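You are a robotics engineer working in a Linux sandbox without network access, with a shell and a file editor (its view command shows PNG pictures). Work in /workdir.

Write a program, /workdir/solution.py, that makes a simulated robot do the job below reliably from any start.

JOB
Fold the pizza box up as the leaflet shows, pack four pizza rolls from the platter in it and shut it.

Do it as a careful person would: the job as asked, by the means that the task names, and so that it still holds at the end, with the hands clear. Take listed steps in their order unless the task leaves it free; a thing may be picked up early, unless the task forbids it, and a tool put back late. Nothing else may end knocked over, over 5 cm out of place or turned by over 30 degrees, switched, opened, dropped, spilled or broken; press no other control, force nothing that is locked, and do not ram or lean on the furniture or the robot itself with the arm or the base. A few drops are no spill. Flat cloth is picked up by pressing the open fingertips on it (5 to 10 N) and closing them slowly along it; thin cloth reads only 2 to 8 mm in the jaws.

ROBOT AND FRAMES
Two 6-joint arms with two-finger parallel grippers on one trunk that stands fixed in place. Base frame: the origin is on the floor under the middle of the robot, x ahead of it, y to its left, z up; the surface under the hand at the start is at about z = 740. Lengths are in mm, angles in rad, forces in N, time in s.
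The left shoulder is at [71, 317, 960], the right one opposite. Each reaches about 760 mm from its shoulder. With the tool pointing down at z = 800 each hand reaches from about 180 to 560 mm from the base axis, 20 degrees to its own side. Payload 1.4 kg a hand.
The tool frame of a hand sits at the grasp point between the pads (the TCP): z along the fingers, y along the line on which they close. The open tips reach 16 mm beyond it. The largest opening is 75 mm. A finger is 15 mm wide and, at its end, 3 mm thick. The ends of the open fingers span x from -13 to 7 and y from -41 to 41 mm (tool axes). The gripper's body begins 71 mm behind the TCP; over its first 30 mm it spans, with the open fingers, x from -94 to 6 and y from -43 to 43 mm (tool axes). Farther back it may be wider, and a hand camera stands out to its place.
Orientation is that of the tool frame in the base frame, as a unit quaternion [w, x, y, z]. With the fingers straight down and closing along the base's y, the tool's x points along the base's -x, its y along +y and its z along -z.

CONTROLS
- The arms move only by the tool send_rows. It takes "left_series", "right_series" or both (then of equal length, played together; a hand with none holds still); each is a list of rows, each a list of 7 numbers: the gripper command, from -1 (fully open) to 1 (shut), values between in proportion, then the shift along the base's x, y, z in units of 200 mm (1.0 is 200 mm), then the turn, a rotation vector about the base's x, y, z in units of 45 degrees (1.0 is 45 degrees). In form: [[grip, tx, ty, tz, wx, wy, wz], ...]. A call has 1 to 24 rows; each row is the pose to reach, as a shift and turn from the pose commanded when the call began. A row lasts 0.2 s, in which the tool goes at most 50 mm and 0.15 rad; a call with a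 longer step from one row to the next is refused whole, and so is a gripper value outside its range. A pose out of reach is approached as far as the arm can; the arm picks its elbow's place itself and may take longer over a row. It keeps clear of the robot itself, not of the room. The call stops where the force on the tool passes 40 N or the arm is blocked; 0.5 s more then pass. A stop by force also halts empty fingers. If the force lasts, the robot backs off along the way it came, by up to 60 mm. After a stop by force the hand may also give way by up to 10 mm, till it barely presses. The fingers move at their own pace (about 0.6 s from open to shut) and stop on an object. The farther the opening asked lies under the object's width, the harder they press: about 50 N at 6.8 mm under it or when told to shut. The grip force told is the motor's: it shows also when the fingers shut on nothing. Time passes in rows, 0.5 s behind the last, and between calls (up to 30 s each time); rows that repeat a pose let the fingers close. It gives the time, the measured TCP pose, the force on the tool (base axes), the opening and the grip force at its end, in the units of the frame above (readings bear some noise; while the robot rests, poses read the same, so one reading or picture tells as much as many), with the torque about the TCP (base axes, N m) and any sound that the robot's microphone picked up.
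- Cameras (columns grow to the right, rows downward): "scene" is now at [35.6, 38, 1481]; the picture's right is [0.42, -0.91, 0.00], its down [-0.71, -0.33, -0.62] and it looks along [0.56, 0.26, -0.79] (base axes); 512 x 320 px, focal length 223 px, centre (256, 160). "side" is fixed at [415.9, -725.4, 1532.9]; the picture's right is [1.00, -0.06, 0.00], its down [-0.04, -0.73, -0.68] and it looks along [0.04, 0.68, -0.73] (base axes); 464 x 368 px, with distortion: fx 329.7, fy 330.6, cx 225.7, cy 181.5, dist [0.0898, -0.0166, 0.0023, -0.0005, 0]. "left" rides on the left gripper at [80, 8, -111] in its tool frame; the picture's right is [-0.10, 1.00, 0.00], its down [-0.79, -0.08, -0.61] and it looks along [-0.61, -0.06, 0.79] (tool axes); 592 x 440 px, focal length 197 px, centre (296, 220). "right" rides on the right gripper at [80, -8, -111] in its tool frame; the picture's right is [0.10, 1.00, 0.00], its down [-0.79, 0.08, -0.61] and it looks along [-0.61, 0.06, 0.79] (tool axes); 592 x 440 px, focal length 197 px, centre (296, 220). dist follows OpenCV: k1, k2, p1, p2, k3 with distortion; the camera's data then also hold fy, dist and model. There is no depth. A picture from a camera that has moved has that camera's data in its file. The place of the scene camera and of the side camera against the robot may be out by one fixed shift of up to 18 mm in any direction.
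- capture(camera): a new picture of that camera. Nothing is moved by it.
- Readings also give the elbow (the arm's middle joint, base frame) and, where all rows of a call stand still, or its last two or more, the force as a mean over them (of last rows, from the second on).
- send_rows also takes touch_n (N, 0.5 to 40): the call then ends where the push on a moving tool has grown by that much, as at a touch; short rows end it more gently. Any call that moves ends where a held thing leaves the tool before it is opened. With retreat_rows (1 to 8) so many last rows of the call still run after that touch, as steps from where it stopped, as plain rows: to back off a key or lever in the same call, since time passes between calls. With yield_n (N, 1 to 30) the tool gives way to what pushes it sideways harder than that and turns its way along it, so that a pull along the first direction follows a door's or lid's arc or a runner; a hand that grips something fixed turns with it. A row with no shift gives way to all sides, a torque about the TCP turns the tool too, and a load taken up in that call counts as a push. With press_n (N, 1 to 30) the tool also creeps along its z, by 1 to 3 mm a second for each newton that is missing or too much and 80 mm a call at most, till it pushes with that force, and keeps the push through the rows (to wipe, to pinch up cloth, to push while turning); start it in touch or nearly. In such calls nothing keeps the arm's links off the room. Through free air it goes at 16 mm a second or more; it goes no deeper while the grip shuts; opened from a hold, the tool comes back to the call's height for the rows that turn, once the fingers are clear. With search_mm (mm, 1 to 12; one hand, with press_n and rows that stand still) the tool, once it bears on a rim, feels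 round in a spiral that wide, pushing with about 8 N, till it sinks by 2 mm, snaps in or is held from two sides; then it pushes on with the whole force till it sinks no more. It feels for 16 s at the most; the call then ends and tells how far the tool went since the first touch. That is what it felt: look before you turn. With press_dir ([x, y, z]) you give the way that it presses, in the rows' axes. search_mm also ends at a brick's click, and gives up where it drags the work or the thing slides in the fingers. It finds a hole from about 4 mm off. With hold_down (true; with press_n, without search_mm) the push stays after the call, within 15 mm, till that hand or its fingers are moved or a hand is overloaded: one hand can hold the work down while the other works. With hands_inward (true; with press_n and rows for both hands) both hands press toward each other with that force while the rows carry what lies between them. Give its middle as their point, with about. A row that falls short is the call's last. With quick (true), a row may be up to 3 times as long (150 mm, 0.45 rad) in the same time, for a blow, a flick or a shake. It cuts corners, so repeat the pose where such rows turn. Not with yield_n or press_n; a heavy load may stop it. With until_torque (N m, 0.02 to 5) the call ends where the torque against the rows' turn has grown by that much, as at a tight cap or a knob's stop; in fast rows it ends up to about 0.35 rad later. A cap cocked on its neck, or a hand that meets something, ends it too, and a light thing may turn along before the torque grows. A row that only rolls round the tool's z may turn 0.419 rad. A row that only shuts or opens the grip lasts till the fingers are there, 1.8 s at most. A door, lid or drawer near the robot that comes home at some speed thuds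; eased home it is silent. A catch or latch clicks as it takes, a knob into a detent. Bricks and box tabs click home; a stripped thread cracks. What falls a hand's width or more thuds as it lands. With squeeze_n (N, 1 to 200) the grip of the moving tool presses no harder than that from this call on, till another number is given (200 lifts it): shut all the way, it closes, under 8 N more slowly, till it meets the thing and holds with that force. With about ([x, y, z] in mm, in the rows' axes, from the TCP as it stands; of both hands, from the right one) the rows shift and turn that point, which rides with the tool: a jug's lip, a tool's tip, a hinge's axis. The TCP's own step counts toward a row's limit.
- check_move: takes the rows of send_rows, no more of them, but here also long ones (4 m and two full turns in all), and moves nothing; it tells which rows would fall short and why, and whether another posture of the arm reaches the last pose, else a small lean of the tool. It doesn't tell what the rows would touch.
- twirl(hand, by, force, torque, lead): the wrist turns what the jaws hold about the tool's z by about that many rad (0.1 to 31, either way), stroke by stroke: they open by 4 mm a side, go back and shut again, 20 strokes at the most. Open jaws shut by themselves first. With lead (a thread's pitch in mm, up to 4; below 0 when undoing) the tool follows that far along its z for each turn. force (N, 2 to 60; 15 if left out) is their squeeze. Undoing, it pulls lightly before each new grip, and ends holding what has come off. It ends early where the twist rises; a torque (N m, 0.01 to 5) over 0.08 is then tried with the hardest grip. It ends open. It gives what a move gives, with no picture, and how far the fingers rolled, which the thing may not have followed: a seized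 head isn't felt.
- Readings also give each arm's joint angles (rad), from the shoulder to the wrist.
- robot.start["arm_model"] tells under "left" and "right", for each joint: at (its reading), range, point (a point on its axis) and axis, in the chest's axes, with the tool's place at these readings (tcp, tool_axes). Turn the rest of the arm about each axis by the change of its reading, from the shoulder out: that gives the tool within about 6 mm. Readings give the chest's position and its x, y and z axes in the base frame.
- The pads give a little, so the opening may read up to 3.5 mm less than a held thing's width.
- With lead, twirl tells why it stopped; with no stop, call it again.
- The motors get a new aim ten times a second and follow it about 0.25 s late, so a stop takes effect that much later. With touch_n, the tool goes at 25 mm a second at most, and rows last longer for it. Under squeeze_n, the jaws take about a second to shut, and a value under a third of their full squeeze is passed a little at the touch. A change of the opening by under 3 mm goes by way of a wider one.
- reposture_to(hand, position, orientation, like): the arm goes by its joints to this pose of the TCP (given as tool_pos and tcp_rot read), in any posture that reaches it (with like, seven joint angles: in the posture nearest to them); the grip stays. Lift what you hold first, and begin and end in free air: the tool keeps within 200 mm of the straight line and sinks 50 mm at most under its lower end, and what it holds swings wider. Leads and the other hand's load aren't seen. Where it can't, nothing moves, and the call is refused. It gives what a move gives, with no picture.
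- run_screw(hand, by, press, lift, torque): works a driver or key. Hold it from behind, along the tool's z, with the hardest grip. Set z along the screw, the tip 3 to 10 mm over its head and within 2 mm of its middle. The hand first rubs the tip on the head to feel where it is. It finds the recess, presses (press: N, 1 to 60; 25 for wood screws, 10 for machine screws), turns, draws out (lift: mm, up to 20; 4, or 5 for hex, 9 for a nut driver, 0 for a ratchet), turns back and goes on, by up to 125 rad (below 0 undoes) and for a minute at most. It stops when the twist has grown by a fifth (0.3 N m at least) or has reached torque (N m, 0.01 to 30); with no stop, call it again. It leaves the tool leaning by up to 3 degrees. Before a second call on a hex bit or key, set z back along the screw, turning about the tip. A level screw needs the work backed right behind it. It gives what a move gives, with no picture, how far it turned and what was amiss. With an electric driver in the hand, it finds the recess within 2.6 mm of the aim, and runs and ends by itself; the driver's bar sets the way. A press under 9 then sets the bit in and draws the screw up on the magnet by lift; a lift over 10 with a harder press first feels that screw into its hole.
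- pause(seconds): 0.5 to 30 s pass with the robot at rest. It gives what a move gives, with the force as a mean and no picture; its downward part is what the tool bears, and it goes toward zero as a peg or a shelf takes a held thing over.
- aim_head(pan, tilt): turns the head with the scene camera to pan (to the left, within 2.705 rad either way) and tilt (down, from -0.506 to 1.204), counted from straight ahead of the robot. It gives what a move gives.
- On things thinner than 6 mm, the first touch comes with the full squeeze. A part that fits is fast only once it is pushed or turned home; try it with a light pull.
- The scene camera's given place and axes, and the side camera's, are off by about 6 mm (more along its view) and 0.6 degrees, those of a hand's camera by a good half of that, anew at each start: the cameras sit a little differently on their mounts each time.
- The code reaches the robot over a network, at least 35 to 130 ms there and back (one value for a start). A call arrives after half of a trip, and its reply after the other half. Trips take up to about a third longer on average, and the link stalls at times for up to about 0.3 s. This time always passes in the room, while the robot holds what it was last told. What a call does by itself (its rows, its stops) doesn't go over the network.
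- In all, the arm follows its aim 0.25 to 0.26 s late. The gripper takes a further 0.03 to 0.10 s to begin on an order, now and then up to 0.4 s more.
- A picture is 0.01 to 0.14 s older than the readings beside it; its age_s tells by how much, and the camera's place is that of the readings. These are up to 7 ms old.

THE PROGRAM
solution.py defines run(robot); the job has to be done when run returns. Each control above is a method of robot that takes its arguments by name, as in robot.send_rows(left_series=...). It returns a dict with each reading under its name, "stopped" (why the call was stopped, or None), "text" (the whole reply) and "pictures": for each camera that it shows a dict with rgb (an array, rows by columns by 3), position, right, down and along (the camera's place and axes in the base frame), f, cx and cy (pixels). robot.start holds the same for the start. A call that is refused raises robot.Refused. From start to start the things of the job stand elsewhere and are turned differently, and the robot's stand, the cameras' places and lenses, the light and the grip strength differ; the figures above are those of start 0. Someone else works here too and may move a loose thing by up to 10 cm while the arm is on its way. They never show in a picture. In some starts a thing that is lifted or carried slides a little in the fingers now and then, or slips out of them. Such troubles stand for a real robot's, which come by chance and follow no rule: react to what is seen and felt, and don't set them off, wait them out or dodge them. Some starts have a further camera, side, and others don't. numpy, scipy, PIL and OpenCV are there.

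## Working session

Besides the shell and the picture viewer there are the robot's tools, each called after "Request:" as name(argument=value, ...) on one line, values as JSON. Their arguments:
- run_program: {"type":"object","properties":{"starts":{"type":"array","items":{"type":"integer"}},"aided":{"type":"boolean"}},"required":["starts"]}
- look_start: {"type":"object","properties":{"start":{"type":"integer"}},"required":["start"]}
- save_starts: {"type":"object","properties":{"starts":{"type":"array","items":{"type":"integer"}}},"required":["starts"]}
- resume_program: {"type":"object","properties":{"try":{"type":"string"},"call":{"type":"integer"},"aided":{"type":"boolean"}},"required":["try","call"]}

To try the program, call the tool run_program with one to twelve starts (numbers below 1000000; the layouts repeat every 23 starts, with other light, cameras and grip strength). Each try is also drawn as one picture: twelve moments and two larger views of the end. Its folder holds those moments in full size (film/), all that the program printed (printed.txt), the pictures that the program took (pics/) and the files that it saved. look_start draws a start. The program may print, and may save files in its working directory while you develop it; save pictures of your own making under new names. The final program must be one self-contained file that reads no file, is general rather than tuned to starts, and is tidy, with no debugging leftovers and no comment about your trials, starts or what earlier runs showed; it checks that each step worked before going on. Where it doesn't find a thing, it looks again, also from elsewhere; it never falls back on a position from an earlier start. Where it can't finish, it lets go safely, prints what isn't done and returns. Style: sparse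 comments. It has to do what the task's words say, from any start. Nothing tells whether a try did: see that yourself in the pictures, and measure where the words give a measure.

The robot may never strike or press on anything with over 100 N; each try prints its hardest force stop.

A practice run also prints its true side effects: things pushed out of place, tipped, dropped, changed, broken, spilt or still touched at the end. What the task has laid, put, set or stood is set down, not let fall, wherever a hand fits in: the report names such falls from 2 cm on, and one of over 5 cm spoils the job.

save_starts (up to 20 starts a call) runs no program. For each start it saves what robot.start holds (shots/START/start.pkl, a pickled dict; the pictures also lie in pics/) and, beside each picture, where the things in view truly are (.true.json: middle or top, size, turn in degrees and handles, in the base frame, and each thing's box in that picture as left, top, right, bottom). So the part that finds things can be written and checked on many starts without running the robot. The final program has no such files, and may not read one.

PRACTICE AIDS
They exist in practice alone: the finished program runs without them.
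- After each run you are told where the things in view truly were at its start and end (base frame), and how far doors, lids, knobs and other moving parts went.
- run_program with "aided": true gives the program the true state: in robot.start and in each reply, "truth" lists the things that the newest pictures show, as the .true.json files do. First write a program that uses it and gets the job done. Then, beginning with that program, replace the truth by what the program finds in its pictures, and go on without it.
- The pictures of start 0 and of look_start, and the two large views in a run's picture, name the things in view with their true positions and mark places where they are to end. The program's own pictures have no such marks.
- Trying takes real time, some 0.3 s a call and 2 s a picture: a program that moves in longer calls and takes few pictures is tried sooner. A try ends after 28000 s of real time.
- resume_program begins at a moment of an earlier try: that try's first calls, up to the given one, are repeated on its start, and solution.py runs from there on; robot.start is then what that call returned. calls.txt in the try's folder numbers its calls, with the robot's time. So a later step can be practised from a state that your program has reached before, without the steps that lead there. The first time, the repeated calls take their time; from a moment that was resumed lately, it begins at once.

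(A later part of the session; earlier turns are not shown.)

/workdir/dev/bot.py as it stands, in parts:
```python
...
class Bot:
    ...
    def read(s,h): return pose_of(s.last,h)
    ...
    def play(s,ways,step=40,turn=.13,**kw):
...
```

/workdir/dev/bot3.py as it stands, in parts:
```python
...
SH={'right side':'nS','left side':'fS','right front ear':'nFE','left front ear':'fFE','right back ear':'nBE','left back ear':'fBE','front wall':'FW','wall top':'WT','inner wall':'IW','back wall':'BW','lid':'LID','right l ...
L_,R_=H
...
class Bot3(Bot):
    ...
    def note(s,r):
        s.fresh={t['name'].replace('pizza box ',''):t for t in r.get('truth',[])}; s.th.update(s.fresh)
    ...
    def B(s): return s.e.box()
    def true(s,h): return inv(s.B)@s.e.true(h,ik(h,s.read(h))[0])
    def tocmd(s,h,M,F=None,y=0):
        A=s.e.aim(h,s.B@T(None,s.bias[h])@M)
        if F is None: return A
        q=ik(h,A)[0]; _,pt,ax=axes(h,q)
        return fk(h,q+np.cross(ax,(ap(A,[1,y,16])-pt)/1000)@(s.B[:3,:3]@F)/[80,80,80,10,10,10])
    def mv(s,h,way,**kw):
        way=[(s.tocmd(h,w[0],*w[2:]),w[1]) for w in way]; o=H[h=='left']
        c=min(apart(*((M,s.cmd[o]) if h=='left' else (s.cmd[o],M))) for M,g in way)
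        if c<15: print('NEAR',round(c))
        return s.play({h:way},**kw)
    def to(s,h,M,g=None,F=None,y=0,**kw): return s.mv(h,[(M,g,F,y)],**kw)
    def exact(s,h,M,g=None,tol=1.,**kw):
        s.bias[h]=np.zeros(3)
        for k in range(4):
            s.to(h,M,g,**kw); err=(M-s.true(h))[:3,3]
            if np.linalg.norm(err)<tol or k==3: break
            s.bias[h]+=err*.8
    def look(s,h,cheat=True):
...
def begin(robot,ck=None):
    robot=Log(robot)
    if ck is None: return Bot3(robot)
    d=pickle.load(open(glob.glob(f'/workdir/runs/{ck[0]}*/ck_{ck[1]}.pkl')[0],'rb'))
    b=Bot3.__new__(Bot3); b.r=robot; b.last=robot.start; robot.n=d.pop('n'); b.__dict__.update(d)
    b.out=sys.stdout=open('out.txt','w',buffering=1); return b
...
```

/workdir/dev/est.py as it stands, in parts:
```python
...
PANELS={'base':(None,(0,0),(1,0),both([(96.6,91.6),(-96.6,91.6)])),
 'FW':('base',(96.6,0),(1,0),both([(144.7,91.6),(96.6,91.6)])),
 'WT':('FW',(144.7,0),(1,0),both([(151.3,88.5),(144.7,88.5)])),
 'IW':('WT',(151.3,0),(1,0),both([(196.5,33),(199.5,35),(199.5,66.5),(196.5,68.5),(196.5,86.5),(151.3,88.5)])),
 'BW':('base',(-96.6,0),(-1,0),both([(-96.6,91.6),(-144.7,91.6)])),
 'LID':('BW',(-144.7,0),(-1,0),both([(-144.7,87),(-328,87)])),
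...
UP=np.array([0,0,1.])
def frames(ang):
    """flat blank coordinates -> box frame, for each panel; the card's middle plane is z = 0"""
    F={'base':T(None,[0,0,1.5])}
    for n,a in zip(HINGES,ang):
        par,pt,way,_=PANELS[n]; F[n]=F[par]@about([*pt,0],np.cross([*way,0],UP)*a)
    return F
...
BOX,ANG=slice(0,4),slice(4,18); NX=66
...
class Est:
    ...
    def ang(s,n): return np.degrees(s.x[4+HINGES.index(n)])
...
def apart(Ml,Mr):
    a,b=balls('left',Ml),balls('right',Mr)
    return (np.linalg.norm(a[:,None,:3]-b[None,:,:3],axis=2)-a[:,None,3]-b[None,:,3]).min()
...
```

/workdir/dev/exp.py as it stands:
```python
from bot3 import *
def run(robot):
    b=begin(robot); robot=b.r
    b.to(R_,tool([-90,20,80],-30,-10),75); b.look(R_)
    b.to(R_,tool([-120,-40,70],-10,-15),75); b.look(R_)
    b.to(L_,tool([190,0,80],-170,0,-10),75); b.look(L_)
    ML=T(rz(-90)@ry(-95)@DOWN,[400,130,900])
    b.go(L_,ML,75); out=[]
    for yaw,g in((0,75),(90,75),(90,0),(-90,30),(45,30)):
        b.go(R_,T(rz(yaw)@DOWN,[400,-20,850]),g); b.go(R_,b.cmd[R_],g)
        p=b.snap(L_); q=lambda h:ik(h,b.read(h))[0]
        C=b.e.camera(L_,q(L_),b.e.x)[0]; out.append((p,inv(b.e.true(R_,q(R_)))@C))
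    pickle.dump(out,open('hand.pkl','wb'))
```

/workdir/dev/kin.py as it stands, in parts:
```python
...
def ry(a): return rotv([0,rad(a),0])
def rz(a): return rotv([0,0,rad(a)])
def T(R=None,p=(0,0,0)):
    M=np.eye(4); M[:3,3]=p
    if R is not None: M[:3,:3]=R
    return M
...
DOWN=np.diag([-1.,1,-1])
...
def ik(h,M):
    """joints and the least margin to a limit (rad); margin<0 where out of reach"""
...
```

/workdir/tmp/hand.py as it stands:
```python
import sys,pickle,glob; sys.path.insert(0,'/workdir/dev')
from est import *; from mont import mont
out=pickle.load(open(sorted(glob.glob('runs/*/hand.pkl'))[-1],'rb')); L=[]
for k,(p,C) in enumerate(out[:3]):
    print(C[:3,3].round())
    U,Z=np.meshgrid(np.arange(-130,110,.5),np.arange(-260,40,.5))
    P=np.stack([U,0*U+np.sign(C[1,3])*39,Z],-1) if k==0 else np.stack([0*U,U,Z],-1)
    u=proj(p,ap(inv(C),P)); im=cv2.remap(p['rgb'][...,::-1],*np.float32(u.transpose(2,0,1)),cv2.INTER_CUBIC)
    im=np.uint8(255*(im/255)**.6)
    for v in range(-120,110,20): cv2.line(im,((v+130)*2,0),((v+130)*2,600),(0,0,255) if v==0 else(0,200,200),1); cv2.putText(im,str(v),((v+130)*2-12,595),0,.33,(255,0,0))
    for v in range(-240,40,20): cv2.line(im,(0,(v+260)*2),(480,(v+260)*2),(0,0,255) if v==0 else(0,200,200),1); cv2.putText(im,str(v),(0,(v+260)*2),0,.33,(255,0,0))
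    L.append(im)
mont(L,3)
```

View /workdir/tmp/m.png

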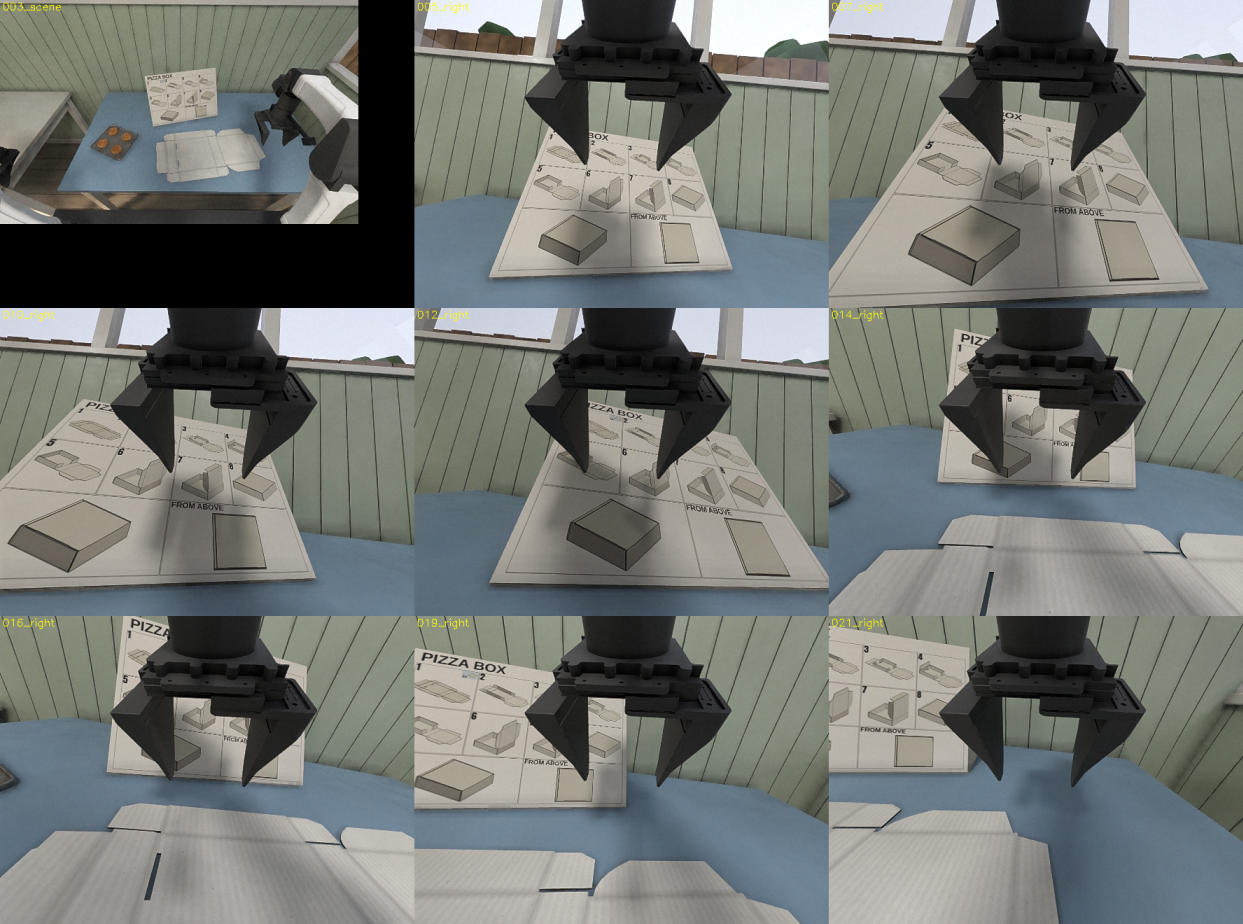

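```bash
cd /workdir; python3 - <<'E'
import re
s=open('dev/exp.py').read()
s=s.replace("ML=T(rz(-90)@ry(-95)@DOWN,[400,130,900])","ML=T(rz(-60)@ry(-45)@DOWN,[400,120,870])").replace("[400,-20,850]","[330,-40,830]")
open('dev/exp.py','w').write(s)
import sys; sys.path.insert(0,'dev')
from est import *
ML=T(rz(-60)@ry(-45)@DOWN,[400,120,870]); print(ik('left',ML))
for yaw in (0,90,-90,45): M=T(rz(yaw)@DOWN,[330,-40,830]); print(ik('right',M)[1],apart(ML,M))
E
```

```text
(array([ 0.34039452,  0.16067954,  2.25300884,  0.07775378,  1.0937026 ,
       -0.54325188]), np.float64(0.8009911594340222))
0.6205463653055132 39.106192886560834
0.6231483477895192 -12.642676466928776
-0.1865372690184488 36.56465919878303
0.5926442140756076 1.9502670211474396
```

```bash
cd /workdir; sed -i 's/\[400,120,870\]/[400,160,880]/; s/(-90,30),(45,30)/(45,30)/' dev/exp.py
```

```text
(no output)
```

Request:
run_program(starts=[12], aided=true)

```text
start 12: the program ran to its end; ended at 22 s after 19 calls; force stops 0; side effects: none; picture: runs/025_start12/film.png
truly, at the start (base frame, mm): pizza box middle [390.0, -195.0, 741.0], turned -178.0 degrees; pizza roll middle [379.0, 193.0, 754.0], turned -41.0 degrees; pizza box inside top [390.0, -197.0, 743.0], turned -178.0 degrees; pizza roll middle [506.0, 207.0, 754.0], turned -161.0 degrees; pizza roll middle [441.0, 264.0, 754.0], turned 119.0 degrees; pizza roll middle [444.0, 136.0, 754.0], turned 39.0 degrees; pizza box right front ear middle [270.0, -76.0, 741.0], turned to -0.0 degrees (shut 90.0, open 0.0); pizza box wall top middle [385.0, -47.0, 741.0], turned to -0.0 degrees (shut 90.0, open 0.0); pizza box front wall middle [386.0, -74.0, 741.0], turned to -0.0 degrees (shut 90.0, open 0.0);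 pizza box inner wall middle [384.0, -20.0, 741.0], turned to 0.0 degrees (shut 90.0, open 0.0); pizza box right side middle [274.0, -199.0, 741.0], turned to 0.0 degrees (shut 90.0, open 0.0); platter middle [443.0, 200.0, 745.0], turned -41.0 degrees; pizza box left front ear middle [501.0, -69.0, 741.0], turned to -0.0 degrees (shut 90.0, open 0.0); pizza box right back ear middle [278.0, -319.0, 741.0], turned to 0.0 degrees (shut 90.0, open 0.0); pizza box left side middle [505.0, -192.0, 741.0], turned to 0.0 degrees (shut 90.0, open 0.0); pizza box back wall middle [394.0, -316.0, 741.0], turned to -0.0 degrees (shut 90.0, open 0.0)
truly, at the end (base frame, mm): pizza box middle [390.0, -195.0, 741.0], turned -178.0 degrees; pizza roll middle [379.0, 193.0, 754.0], turned -41.0 degrees; pizza box inside top [390.0, -197.0, 743.0], turned -178.0 degrees; pizza roll middle [506.0, 207.0, 754.0], turned -161.0 degrees; pizza roll middle [441.0, 264.0, 754.0], turned 119.0 degrees; pizza roll middle [444.0, 136.0, 754.0], turned 39.0 degrees; pizza box inner wall middle [384.0, -20.0, 741.0], turned to 0.0 degrees (shut 90.0, open 0.0); pizza box wall top middle [385.0, -47.0, 741.0], turned to -0.0 degrees (shut 90.0, open 0.0); pizza box front wall middle [386.0, -74.0, 741.0], turned to -0.0 degrees (shut 90.0, open 0.0); pizza box right front ear middle [270.0, -76.0, 741.0], turned to -0.0 degrees (shut 90.0, open 0.0); platter middle [443.0, 200.0, 745.0], turned -41.0 degrees; pizza box left front ear middle [501.0, -69.0, 741.0], turned to -0.0 degrees (shut 90.0, open 0.0); pizza box right side middle [274.0, -199.0, 741.0], turned to 0.0 degrees (shut 90.0, open 0.0); pizza box left side middle [505.0, -192.0, 741.0], turned to 0.0 degrees (shut 90.0,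 open 0.0); pizza box back wall middle [394.0, -316.0, 741.0], turned to -0.0 degrees (shut 90.0, open 0.0); pizza box right back ear middle [278.0, -319.0, 741.0], turned to 0.0 degrees (shut 90.0, open 0.0)
truly, parts that move: pizza box right front ear turns from 90 (shut) to 0 (open) degrees: -0 at the start, -0 to -0 on the way, -0 at the end; pizza box wall top turns from 90 (shut) to 0 (open) degrees: -0 at the start, -0 to -0 on the way, -0 at the end; pizza box front wall turns from 90 (shut) to 0 (open) degrees: -0 at the start, -0 to -0 on the way, -0 at the end; pizza box inner wall turns from 90 (shut) to 0 (open) degrees: 0 at the start, 0 to 0 on the way, 0 at the end; pizza box right side turns from 90 (shut) to 0 (open) degrees: 0 at the start, 0 to 0 on the way, 0 at the end; pizza box left front ear turns from 90 (shut) to 0 (open) degrees: -0 at the start, -0 to -0 on the way, -0 at the end; pizza box right back ear turns from 90 (shut) to 0 (open) degrees: 0 at the start, 0 to 0 on the way, 0 at the end; pizza box left side turns from 90 (shut) to 0 (open) degrees: 0 at the start, 0 to 0 on the way, 0 at the end
```

```bash
cd /workdir; d=$(ls -d runs/* | tail -1); cat $d/out.txt; python3 tmp/hand.py
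```

```text
look 1 right (296, 0.96, 3.4) [ 4.  -7.   3.8]
look 2 right (272, 0.96, 4.5) [-2.9  2.1 -0.8]
look 3 left (197, 0.96, 0.2) [ 3.8 -3.7 -0.5]
[-52. 320. -69.]
[-316.  -44.  -73.]
[-315.  -44.  -72.]
```

View /workdir/tmp/m.png

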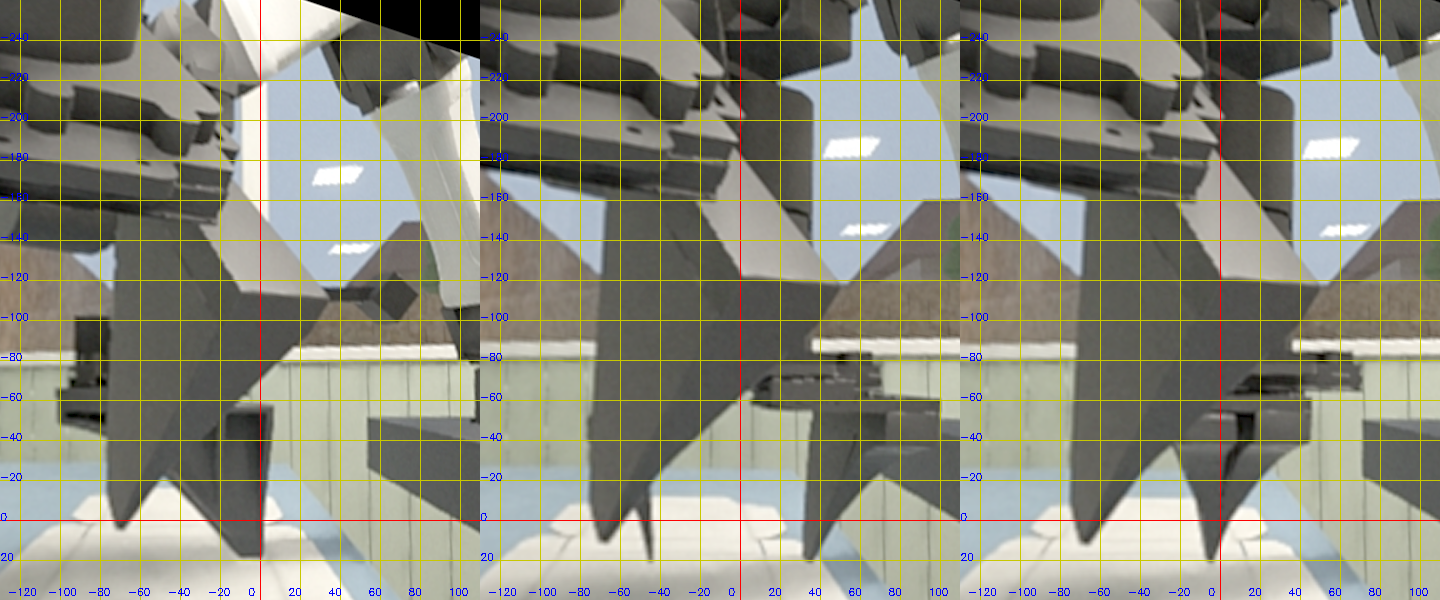

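```bash
cd /workdir; sed -i 's/rz(-60)@ry(-45)@DOWN,\[400,160,880\]/rz(-90)@ry(-70)@DOWN,[330,150,930]/; s/b.go(L_,ML,75)/b.go(L_,ML,0)/' dev/exp.py; python3 - <<'E'
import sys; sys.path.insert(0,'/workdir/dev')
from est import *
ML=T(rz(-90)@ry(-70)@DOWN,[330,150,930]); print(ik('left',ML))
for yaw in (0,90,45): M=T(rz(yaw)@DOWN,[330,-40,830]); print(ik('right',M)[1],apart(ML,M))
for p in (-50,-60,-70):
  for yw in (-50,-70):
    ML=T(rz(yw)@ry(p)@DOWN,[330,110,930]); print(p,yw,ik('left',ML)[1],apart(ML,T(rz(90)@DOWN,[330,-40,830])))
E
```

```text
(array([ 0.03249968,  0.08459798,  2.22724734,  0.74070698,  0.35051383,
       -1.47602492]), np.float64(0.31551382561988206))
0.6205463653055132 120.88219745256441
0.6231483477895192 51.65525060596431
0.5926442140756076 80.30289292105405
-50 -50 0.5810107571458629 -2.244629517623423
-50 -70 0.6957346907009101 -2.493037375020336
-60 -50 0.4064303777675886 12.462112512353045
-60 -70 0.5449974251436562 12.458440288277444
-70 -50 0.23871963711479705 12.462112512353144
-70 -70 0.39282971657047616 12.462112512353045
```

Request:
run_program(starts=[12], aided=true)

```text
start 12: the program ran to its end; ended at 23 s after 19 calls; force stops 0; side effects: none; picture: runs/026_start12/film.png
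truly, at the start (base frame, mm): pizza box middle [390.0, -195.0, 741.0], turned -178.0 degrees; pizza roll middle [379.0, 193.0, 754.0], turned -41.0 degrees; pizza box inside top [390.0, -197.0, 743.0], turned -178.0 degrees; pizza roll middle [506.0, 207.0, 754.0], turned -161.0 degrees; pizza roll middle [441.0, 264.0, 754.0], turned 119.0 degrees; pizza roll middle [444.0, 136.0, 754.0], turned 39.0 degrees; pizza box right front ear middle [270.0, -76.0, 741.0], turned to -0.0 degrees (shut 90.0, open 0.0); pizza box wall top middle [385.0, -47.0, 741.0], turned to -0.0 degrees (shut 90.0, open 0.0); pizza box front wall middle [386.0, -74.0, 741.0], turned to -0.0 degrees (shut 90.0, open 0.0); pizza box inner wall middle [384.0, -20.0, 741.0], turned to 0.0 degrees (shut 90.0, open 0.0); pizza box right side middle [274.0, -199.0, 741.0], turned to 0.0 degrees (shut 90.0, open 0.0); platter middle [443.0, 200.0, 745.0], turned -41.0 degrees; pizza box left front ear middle [501.0, -69.0, 741.0], turned to -0.0 degrees (shut 90.0, open 0.0); pizza box right back ear middle [278.0, -319.0, 741.0], turned to 0.0 degrees (shut 90.0, open 0.0); pizza box left side middle [505.0, -192.0, 741.0], turned to 0.0 degrees (shut 90.0, open 0.0); pizza box back wall middle [394.0, -316.0, 741.0], turned to -0.0 degrees (shut 90.0, open 0.0)
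truly, at the end (base frame, mm): pizza box middle [390.0, -195.0, 741.0], turned -178.0 degrees; pizza roll middle [379.0, 193.0, 754.0], turned -41.0 degrees; pizza box inside top [390.0, -197.0, 743.0], turned -178.0 degrees; pizza roll middle [506.0, 207.0, 754.0], turned -161.0 degrees; pizza roll middle [441.0, 264.0, 754.0], turned 119.0 degrees; pizza roll middle [444.0, 136.0, 754.0], turned 39.0 degrees; pizza box wall top middle [385.0, -47.0, 741.0], turned to -0.0 degrees (shut 90.0, open 0.0); pizza box inner wall middle [384.0, -20.0, 741.0], turned to 0.0 degrees (shut 90.0, open 0.0); pizza box front wall middle [386.0, -74.0, 741.0], turned to -0.0 degrees (shut 90.0, open 0.0); pizza box right front ear middle [270.0, -76.0, 741.0], turned to -0.0 degrees (shut 90.0, open 0.0); pizza box left front ear middle [501.0, -69.0, 741.0], turned to -0.0 degrees (shut 90.0, open 0.0); pizza box right side middle [274.0, -199.0, 741.0], turned to 0.0 degrees (shut 90.0, open 0.0); platter middle [443.0, 200.0, 745.0], turned -41.0 degrees; pizza box left side middle [505.0, -192.0, 741.0], turned to 0.0 degrees (shut 90.0, open 0.0); pizza box back wall middle [394.0, -316.0, 741.0], turned to -0.0 degrees (shut 90.0, open 0.0); pizza box right back ear middle [278.0, -319.0, 741.0], turned to 0.0 degrees (shut 90.0, open 0.0)
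truly, parts that move: pizza box right front ear turns from 90 (shut) to 0 (open) degrees: -0 at the start, -0 to -0 on the way, -0 at the end; pizza box wall top turns from 90 (shut) to 0 (open) degrees: -0 at the start, -0 to -0 on the way, -0 at the end; pizza box front wall turns from 90 (shut) to 0 (open) degrees: -0 at the start, -0 to -0 on the way, -0 at the end; pizza box inner wall turns from 90 (shut) to 0 (open) degrees: 0 at the start, 0 to 0 on the way, 0 at the end; pizza box right side turns from 90 (shut) to 0 (open) degrees: 0 at the start, 0 to 0 on the way, 0 at the end; pizza box left front ear turns from 90 (shut) to 0 (open) degrees: -0 at the start, -0 to -0 on the way, -0 at the end; pizza box right back ear turns from 90 (shut) to 0 (open) degrees: 0 at the start, 0 to 0 on the way, 0 at the end; pizza box left side turns from 90 (shut) to 0 (open) degrees: 0 at the start, 0 to 0 on the way, 0 at the end
```

```bash
cd /workdir; d=$(ls -d runs/* | tail -1); cat $d/out.txt; python3 tmp/hand.py
```

```text
look 1 right (296, 0.96, 3.4) [ 4.  -7.   3.8]
look 2 right (276, 0.98, 3.6) [-3.1  1.9 -0.3]
look 3 left (196, 0.97, 0.2) [ 3.8 -2.8 -0.9]
[-47. 321. -59.]
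[-315.  -40.  -64.]
[-316.  -41.  -63.]
```

View /workdir/tmp/m.png

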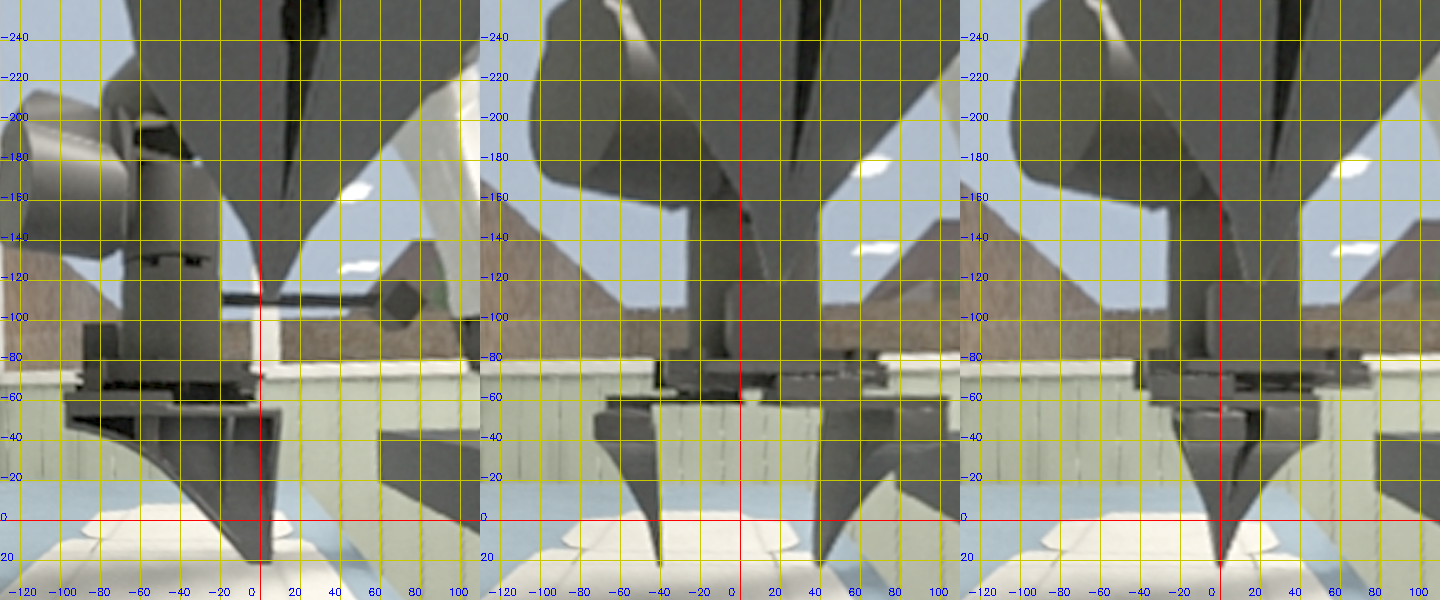

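```bash
cd /workdir; cat >> dev/bot3.py <<'E'
LONG={v:k for k,v in SH.items()}
def crease(b,n):
    par,pt,way,_=PANELS[n]; y=np.array([*way,0.])
    return frames(b.e.x[ANG])[par]@T(np.c_[np.cross(y,UP),y,UP],[*pt,0])
def tips(Hf,x,r,a,rho=None,flip=0,pitch=0,off=0):
    R=rx(a-90 if rho is None else rho)@ry(pitch)@rz(180*flip)@DOWN
    return Hf@T(R,rx(a)@[x,r,off]-R@[1,0,16])
def state(b,tag,h):
    b.note(b.last); t=b.th['pizza box']; M=b.true(h)
    print(f"{tag} t{b.last['t']} {h[0]}{ap(M,[1,0,16])} g{b.last[h+'_finger_gap']}/{b.last[h+'_finger_force']:.0f} F{(np.array(b.last[h+'_force'])@b.B[:3,:3]).round()} T{(np.array(b.last[h+'_wrist_torque'])@b.B[:3,:3]*100).round()} box{np.int_(t['centre'])},{t['yaw']%360-180:.0f},{t['tilt']}",' '.join(f"{SH[n]}={t['now']:.0f}" for n,t in b.fresh.items() if n in SH and abs(t['now'])>1.5))
def hop(b,h,M,g=None,z=90):
    A=b.true(h); up=lambda M:T(M[:3,:3],[*M[:2,3],max(M[2,3],z)])
    q0,q1=[ik(h,b.tocmd(h,up(X)))[0] for X in (A,M)]
    n=int(abs(q1-q0).max()/.1)+1
    b.play({h:[(b.tocmd(h,up(A)),None)]+[(fk(h,q0+(q1-q0)*t),g) for t in np.linspace(0,1,n+1)[1:]]+[(b.tocmd(h,M),g)]})
E
cat > dev/exp.py <<'E'
from bot3 import *
def run(robot):
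    b=begin(robot,('023','top150')); robot=b.r; R=R_
    for n in ('fBE','fFE'):
        Hf=crease(b,n); sg=np.sign(Hf[2,0]); a0=b.e.ang(n)
        best=max(((min(ik(R,b.tocmd(R,tips(Hf,4*sg,36,a,None,fl,sg*90)))[1] for a in np.linspace(a0,140,6)),fl) for fl in (0,1))); fl=best[1]; print(n,sg,best)
        P=lambda a,up=0:tips(Hf,(4+up)*sg,36,a,None,fl,sg*90)
        print(P(0)[:3,:3],P(0)[:3,3])
        hop(b,R,P(a0,40),40); b.look(R); Hf=crease(b,n)
        b.exact(R,P(a0),30); state(b,'pre',R); b.to(R,P(a0),0); state(b,'shut',R)
        last=a0
        for a in (30,60,90,120,140,110,80):
            b.mv(R,[(P(x),0) for x in np.linspace(last,a,5)[1:]]); last=a; state(b,f'a{a}',R)
        b.to(R,P(80),30); state(b,'open',R); b.to(R,P(80,50),30); b.look(R); state(b,'up',R)
E
```

```text
(no output)
```

Request:
resume_program(try="023_start12", call=152, aided=true)

```text
start 12: the program crashed; ended at 210 s after 15 calls; force stops 0; side effects: none; picture: runs/027_start12/film.png
truly, at the start (base frame, mm): pizza box middle [390.0, -195.0, 741.0], turned -178.0 degrees; pizza roll middle [379.0, 193.0, 754.0], turned -41.0 degrees; pizza box inside top [390.0, -197.0, 743.0], turned -178.0 degrees; pizza roll middle [506.0, 207.0, 754.0], turned -161.0 degrees; pizza roll middle [441.0, 264.0, 754.0], turned 119.0 degrees; pizza roll middle [444.0, 136.0, 754.0], turned 39.0 degrees; pizza box right front ear middle [270.0, -76.0, 741.0], turned to -0.0 degrees (shut 90.0, open 0.0); pizza box wall top middle [385.0, -47.0, 741.0], turned to -0.0 degrees (shut 90.0, open 0.0); pizza box front wall middle [386.0, -74.0, 741.0], turned to -0.0 degrees (shut 90.0, open 0.0); pizza box inner wall middle [384.0, -20.0, 741.0], turned to 0.0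 degrees (shut 90.0, open 0.0); pizza box right side middle [274.0, -199.0, 741.0], turned to 0.0 degrees (shut 90.0, open 0.0); platter middle [443.0, 200.0, 745.0], turned -41.0 degrees; pizza box left front ear middle [501.0, -69.0, 741.0], turned to -0.0 degrees (shut 90.0, open 0.0); pizza box right back ear middle [278.0, -319.0, 741.0], turned to 0.0 degrees (shut 90.0, open 0.0); pizza box left side middle [505.0, -192.0, 741.0], turned to 0.0 degrees (shut 90.0, open 0.0); pizza box back wall middle [394.0, -316.0, 741.0], turned to -0.0 degrees (shut 90.0, open 0.0)
truly, at the end (base frame, mm): pizza box middle [372.0, -188.0, 741.0], turned 180.0 degrees; pizza roll middle [379.0, 193.0, 754.0], turned -41.0 degrees; pizza box inside top [372.0, -190.0, 743.0], turned 180.0 degrees; pizza roll middle [506.0, 207.0, 754.0], turned -161.0 degrees; pizza roll middle [441.0, 264.0, 754.0], turned 119.0 degrees; pizza roll middle [444.0, 136.0, 754.0], turned 39.0 degrees; pizza box left back ear middle [440.0, -291.0, 767.0], turned to 70.5 degrees (shut 90.0, open 0.0); pizza box back wall middle [372.0, -309.0, 741.0], turned to 0.0 degrees (shut 90.0, open 0.0); pizza box left side middle [466.0, -188.0, 766.0], turned to 85.8 degrees (shut 90.0, open 0.0); pizza box left lid wing middle [478.0, -428.0, 742.0], turned to 0.1 degrees (shut 90.0, open 0.0); pizza box lid middle [372.0, -425.0, 741.0], turned to -0.0 degrees (shut 90.0, open 0.0); pizza box right back ear middle [257.0, -308.0, 742.0], turned to 0.2 degrees (shut 90.0, open 0.0); pizza box right side middle [257.0, -188.0, 742.0], turned to 1.3 degrees (shut 90.0, open 0.0); pizza box left front ear middle [471.0, -66.0, 765.0], turned to -9.2 degrees (shut 90.0, open 0.0); pizza box right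 lid wing middle [266.0, -428.0, 742.0], turned to 0.9 degrees (shut 90.0, open 0.0); pizza box front wall middle [373.0, -67.0, 742.0], turned to 0.3 degrees (shut 90.0, open 0.0)
truly, parts that move: pizza box right front ear turns from 90 (shut) to 0 (open) degrees: -0 at the start, -0 to -0 on the way, -0 at the end; pizza box wall top turns from 90 (shut) to 0 (open) degrees: -0 at the start, -0 to -0 on the way, -0 at the end; pizza box front wall turns from 90 (shut) to 0 (open) degrees: -0 at the start, -0 to 0.3 on the way, 0.3 at the end; pizza box inner wall turns from 90 (shut) to 0 (open) degrees: 0 at the start, 0 to 0 on the way, -0 at the end; pizza box right side turns from 90 (shut) to 0 (open) degrees: 0 at the start, 0 to 4.3 on the way, 1.3 at the end; pizza box left front ear turns from 90 (shut) to 0 (open) degrees: -0 at the start, -23.4 to -0 on the way, -9.2 at the end; pizza box right back ear turns from 90 (shut) to 0 (open) degrees: 0 at the start, 0 to 0.3 on the way, 0.2 at the end; pizza box left side turns from 90 (shut) to 0 (open) degrees: 0 at the start, 0 to 146.2 on the way, 85.8 at the end
Traceback (most recent call last):
  File "/workdir/dev/exp.py", line 9, in run
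    hop(b,R,P(a0,40),40); b.look(R); Hf=crease(b,n)
    ~~~^^^^^^^^^^^^^^^^^
  File "/workdir/dev/bot3.py", line 89, in hop
    b.play({h:[(b.tocmd(h,up(A)),None)]+[(fk(h,q0+(q1-q0)*t),g) for t in np.linspace(0,1,n+1)[1:]]+[(b.tocmd(h,M),g)]})
    ~~~~~~^^^^^^^^^^^^^^^^^^^^^^^^^^^^^^^^^^^^^^^^^^^^^^^^^^^^^^^^^^^^^^^^^^^^^^^^^^^^^^^^^^^^^^^^^^^^^^^^^^^^^^^^^^^^^
  File "/workdir/dev/bot.py", line 41, in play
    if m<0: raise RuntimeError(f'REACH {h} {m:.3f}')
            ^^^^^^^^^^^^^^^^^^^^^^^^^^^^^^^^^^^^^^^^
RuntimeError: REACH right -0.205
```

```bash
cd /workdir; cat $(ls -d runs/* | tail -1)/out.txt
```

```text
fBE -1.0 (np.float64(0.4745977265048018), 1)
[[-1.   0.   0. ]
 [ 0.   1.   0.1]
 [-0.   0.1 -1. ]] [-128.4  -95.6   45.7]
look 12 right (151, 0.97, 4.7) [ 1.   2.4 -0.9]
pre t191.2 r[-129.5  -99.4   28.8] g30.1/0 F[ 2.  3. -1.] T[-3. -1. -4.] box[ 369 -189  742],2,0 fBE=-10 fS=85 fFE=-9
shut t192.2 r[-129.2  -99.1   28.6] g2.1/52 F[ 0. -0.  1.] T[-1. -4.  0.] box[ 370 -189  742],2,0 fBE=-9 fS=86 fFE=-9
a30 t194.4 r[-125.3  -75.    30.5] g2.1/52 F[0. 4. 1.] T[-2. -1.  6.] box[ 371 -188  742],1,0 fBE=28 fS=86 fFE=-9
a60 t196.7 r[-111.9  -62.7   32.1] g2.1/52 F[ 0. -8. -1.] T[  2. -17.  10.] box[ 371 -187  742],1,0 fBE=58 fS=86 fFE=-9
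a90 t198.9 r[-93.7 -57.4  32.5] g2.1/52 F[-1. -1. -0.] T[ 5. -3.  7.] box[ 371 -186  742],1,0 fBE=88 fS=86 fFE=-9
a120 t201.2 r[-76.1 -61.9  32. ] g2.1/52 F[-0.  9.  1.] T[-10. -10.   5.] box[ 372 -186  742],1,0 fBE=118 fS=86 fFE=-9
a140 t202.6 r[-66.  -70.7  31.7] g2.1/52 F[ 1. -5. -1.] T[  5. -12.   1.] box[ 372 -185  742],1,0 fBE=138 fS=86 fFE=-9
a110 t204.9 r[-82.1 -58.7  31.9] g2.1/52 F[-1.  6.  1.] T[-4. -2. -6.] box[ 372 -187  741],0,0 fBE=108 fS=86 fFE=-9
a80 t207.3 r[-101.3  -57.3   32. ] g2.1/51 F[-1.  7.  1.] T[-9. -7. -6.] box[ 372 -188  741],0,0 fBE=78 fS=86 fFE=-9
open t208.4 r[-101.4  -58.3   32.1] g30.1/0 F[-1.  2.  0.] T[-5. -7. -4.] box[ 372 -188  741],0,0 fBE=70 fS=86 fFE=-9
look 13 right (211, 0.9, 0.8) [0.1 0.  0.8]
up t209.4 r[-99.8 -61.2  79.3] g30.1/0 F[-1.  3. -2.] T[-6. -4.  3.] box[ 372 -188  741],0,0 fBE=70 fS=86 fFE=-9
fFE 1.0 (np.float64(-0.20681937956903296), 0)
[[ 1.   0.  -0. ]
 [ 0.  -1.   0.1]
 [-0.  -0.1 -1. ]] [128.2 -94.5  45.8]
```

```bash
cd /workdir; ls; ls dev runs | head -100; wc -l dev/*.py; cat solution.py
```

```text
dev
pics
runs
shots
solution.py
start0
tmp
dev:
bot.py
bot2.py
bot3.py
calfit.py
est.py
exp.py
kin.py
mont.py
vis0.py

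runs:
003_start0
004_start0
005_start0
006_start0
006_start14
007_start0
008_start0
009_start0
010_start0
011_start0
012_start0
013_start12
014_start12
015_start12
016_start12
017_start12
018_start7
019_start7
020_start12
021_start12
022_start12
023_start12
024_start12
025_start12
026_start12
027_start12
   58 dev/bot.py
   38 dev/bot2.py
   89 dev/bot3.py
   28 dev/calfit.py
  191 dev/est.py
   14 dev/exp.py
   65 dev/kin.py
   18 dev/mont.py
   58 dev/vis0.py
  559 total
import sys; sys.path.insert(0,'/workdir/dev'); sys.dont_write_bytecode=True
from exp import run
```

```bash
cd /workdir; cat dev/kin.py dev/bot.py
```

```text
import numpy as np
from scipy.spatial.transform import Rotation as Rot
rad=np.radians
def unit(v):
    v=np.asarray(v,float); return v/np.linalg.norm(v)
def rotv(w):
    w=np.asarray(w,float); a=np.sqrt(w@w)
    if a<1e-12: return np.eye(3)
    x,y,z=w/a; K=np.array([[0,-z,y],[z,0,-x],[-y,x,0]])
    return np.eye(3)+np.sin(a)*K+(1-np.cos(a))*K@K
def logr(R): return Rot.from_matrix(R).as_rotvec()
def rx(a): return rotv([rad(a),0,0])
def ry(a): return rotv([0,rad(a),0])
def rz(a): return rotv([0,0,rad(a)])
def T(R=None,p=(0,0,0)):
    M=np.eye(4); M[:3,3]=p
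    if R is not None: M[:3,:3]=R
    return M
def inv(M): return T(M[:3,:3].T,-M[:3,:3].T@M[:3,3])
def ap(M,P): return np.asarray(P,float)@M[:3,:3].T+M[:3,3]
def about(p,w):
    R=rotv(w); p=np.asarray(p,float); return T(R,p-R@p)
DOWN=np.diag([-1.,1,-1])
J=[0,1,3,4,5,6]
class Chain:
    def __init__(s,start,h):
        m=start['arm_model'][h]; c=np.array(start['chest position'])
        s.q0=np.array(m['at'])[J]; s.lim=np.array(m['range'])[J]
        s.pt=np.array(m['point'])[J]+c; s.ax=np.array([unit(m['axis'][j]) for j in J])
        U,_,V=np.linalg.svd(np.array(m['tool_axes']).T)
        s.M=T(U@V,np.array(m['tcp'])+c)
    def fk(s,q,full=False):
        A=np.eye(4); P=[];W=[]
        for i in range(6):
            P.append(ap(A,s.pt[i])); W.append(A[:3,:3]@s.ax[i])
            A=A@about(s.pt[i],s.ax[i]*(q[i]-s.q0[i]))
        A=A@s.M
        return (A,np.array(P),np.array(W)) if full else A
def pose_of(r,h):
    q=r[h+'_tcp_rot']; return T(Rot.from_quat([*q[1:],q[0]]).as_matrix(),r[h+'_tool_pos'])

SIGN={'left':-1,'right':1}
LIM=np.array([[-2.583,3.019],[-1.535,2.059],[.035,3.054],[-1.535,1.535],[.035,3.106],[-2.059,2.059]])
L1,L2,A2=264.,np.hypot(245,60),np.arctan2(60,245)
def ik(h,M):
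    """joints and the least margin to a limit (rad); margin<0 where out of reach"""
    s=SIGN[h]; R=M[:3,:3]
    W=M[:3,3]+R@[-44,0,-166.3]-[60,-300*s,960]
    psi=np.arctan2(W[1],W[0])
    B=rotv([0,0,-psi])@R@DOWN
    al=np.arcsin(np.clip(-B[1,2],-1,1)); ph=np.arctan2(B[0,2],B[2,2]); be=np.arctan2(B[1,0],B[1,1])
    r=np.hypot(W[0],W[1])-20+74*np.sin(ph); z=W[2]+74*np.cos(ph)
    D=np.hypot(r,z); c=(D*D-L1*L1-L2*L2)/(2*L1*L2)
    e=np.arccos(np.clip(c,-1,1))
    q2=np.arctan2(r,z)-np.arctan2(L2*np.sin(e),L1+L2*np.cos(e))
    q3=e+A2
    q=np.array([s*psi,q2,q3,ph-q2-q3+np.pi,np.pi/2-s*al,-s*be])
    m=min((q-LIM[:,0]).min(),(LIM[:,1]-q).min(),(L1+L2-8-D)/100)
    return q,m
def fk(h,q,full=False):
    s=SIGN[h]; A=T(rotv([0,0,s*q[0]]),[60,-300*s,960]); F=[A]
    for p,w in(([20,0,0],[0,q[1],0]),([0,0,264],[0,q[2]-np.pi/2,0]),([245,0,60],[0,q[3]-np.pi/2,0]),([0,0,-74],[-s*(q[4]-np.pi/2),0,0]),([0,0,0],[0,0,-s*q[5]])):
        A=A@T(rotv(w),p); F.append(A)
    A=A@T(DOWN,[-44,0,-166.3])
    return (A,F) if full else A
import pickle, numpy as np, cv2
from kin import *
H=('left','right')
class Log:
    def __init__(s,robot):
        s.r=robot; s.start=robot.start; s.Refused=robot.Refused; s.f=open('log.pkl','wb'); s.n=0
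        s.put('start',{},robot.start)
    def put(s,name,kw,r):
        pickle.dump((name,kw,r),s.f); s.f.flush()
    def __getattr__(s,name):
        def f(**kw):
            r=getattr(s.r,name)(**kw); s.put(name,kw,r); s.n+=1; return r
        return f
def load(path):
    L=[]
    with open(path+'/log.pkl','rb') as f:
        while True:
            try: L.append(pickle.load(f))
            except EOFError: return L
def blend(A,B,t):
    return T(rotv(t*logr(B[:3,:3]@A[:3,:3].T))@A[:3,:3],A[:3,3]+t*(B[:3,3]-A[:3,3]))
class Bot:
    def __init__(s,robot):
        s.r=robot; s.last=robot.start
        s.cmd={h:pose_of(s.last,h) for h in H}; s.gap={h:s.last[h+'_finger_gap'] for h in H}
    def read(s,h): return pose_of(s.last,h)
    def rows(s,h,way,step,turn):
        A,g=s.cmd[h],s.gap[h]; out=[]
        for B,gb in way:
            gb=g if gb is None else gb
            n=int(max(np.linalg.norm(B[:3,3]-A[:3,3])/step,np.linalg.norm(logr(B[:3,:3]@A[:3,:3].T))/turn))+1
            out+=[(blend(A,B,k/n),gb) for k in range(1,n+1)]
            A,g=B,gb
        return out
    def play(s,ways,step=40,turn=.13,**kw):
        R={h:s.rows(h,w,step,turn) for h,w in ways.items()}
        n=max(map(len,R.values()))
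        for h in R:
            R[h]+=R[h][-1:]*(n-len(R[h]))
            m=min(ik(h,M)[1] for M,_ in R[h])
            if m<0: raise RuntimeError(f'REACH {h} {m:.3f}')
        size=-(-n//-(-n//23))
        for i in range(0,n,size):
            a={}
            for h in R:
                A=s.cmd[h]
                a[h+'_series']=[[float(np.clip(1-g/37.5,-1,1)),*map(float,(M[:3,3]-A[:3,3])/200),*map(float,logr(M[:3,:3]@A[:3,:3].T)/(np.pi/4))] for M,g in R[h][i:i+size]]
            r=s.last=s.r.send_rows(**a,**kw)
            for h in R: s.cmd[h],s.gap[h]=R[h][i:i+size][-1]
            extra=[l for l in r['text'].split('\n') if not l.startswith(('t:','left_','right_','chest','head','left joints','right joints','stops so'))]
            if extra: print('   >',r['t'],extra)
            if r['stopped'] or 'out of reach' in r['text']:
                for h in R: s.cmd[h]=s.read(h)
                return False
        return True
    def go(s,h,M,gap=None,**kw): return s.play({h:[(M,gap)]},**kw)
    def snap(s,c):
        r=s.r.capture(camera=c); s.truth=r.get('truth'); return r['pictures'][c]
```

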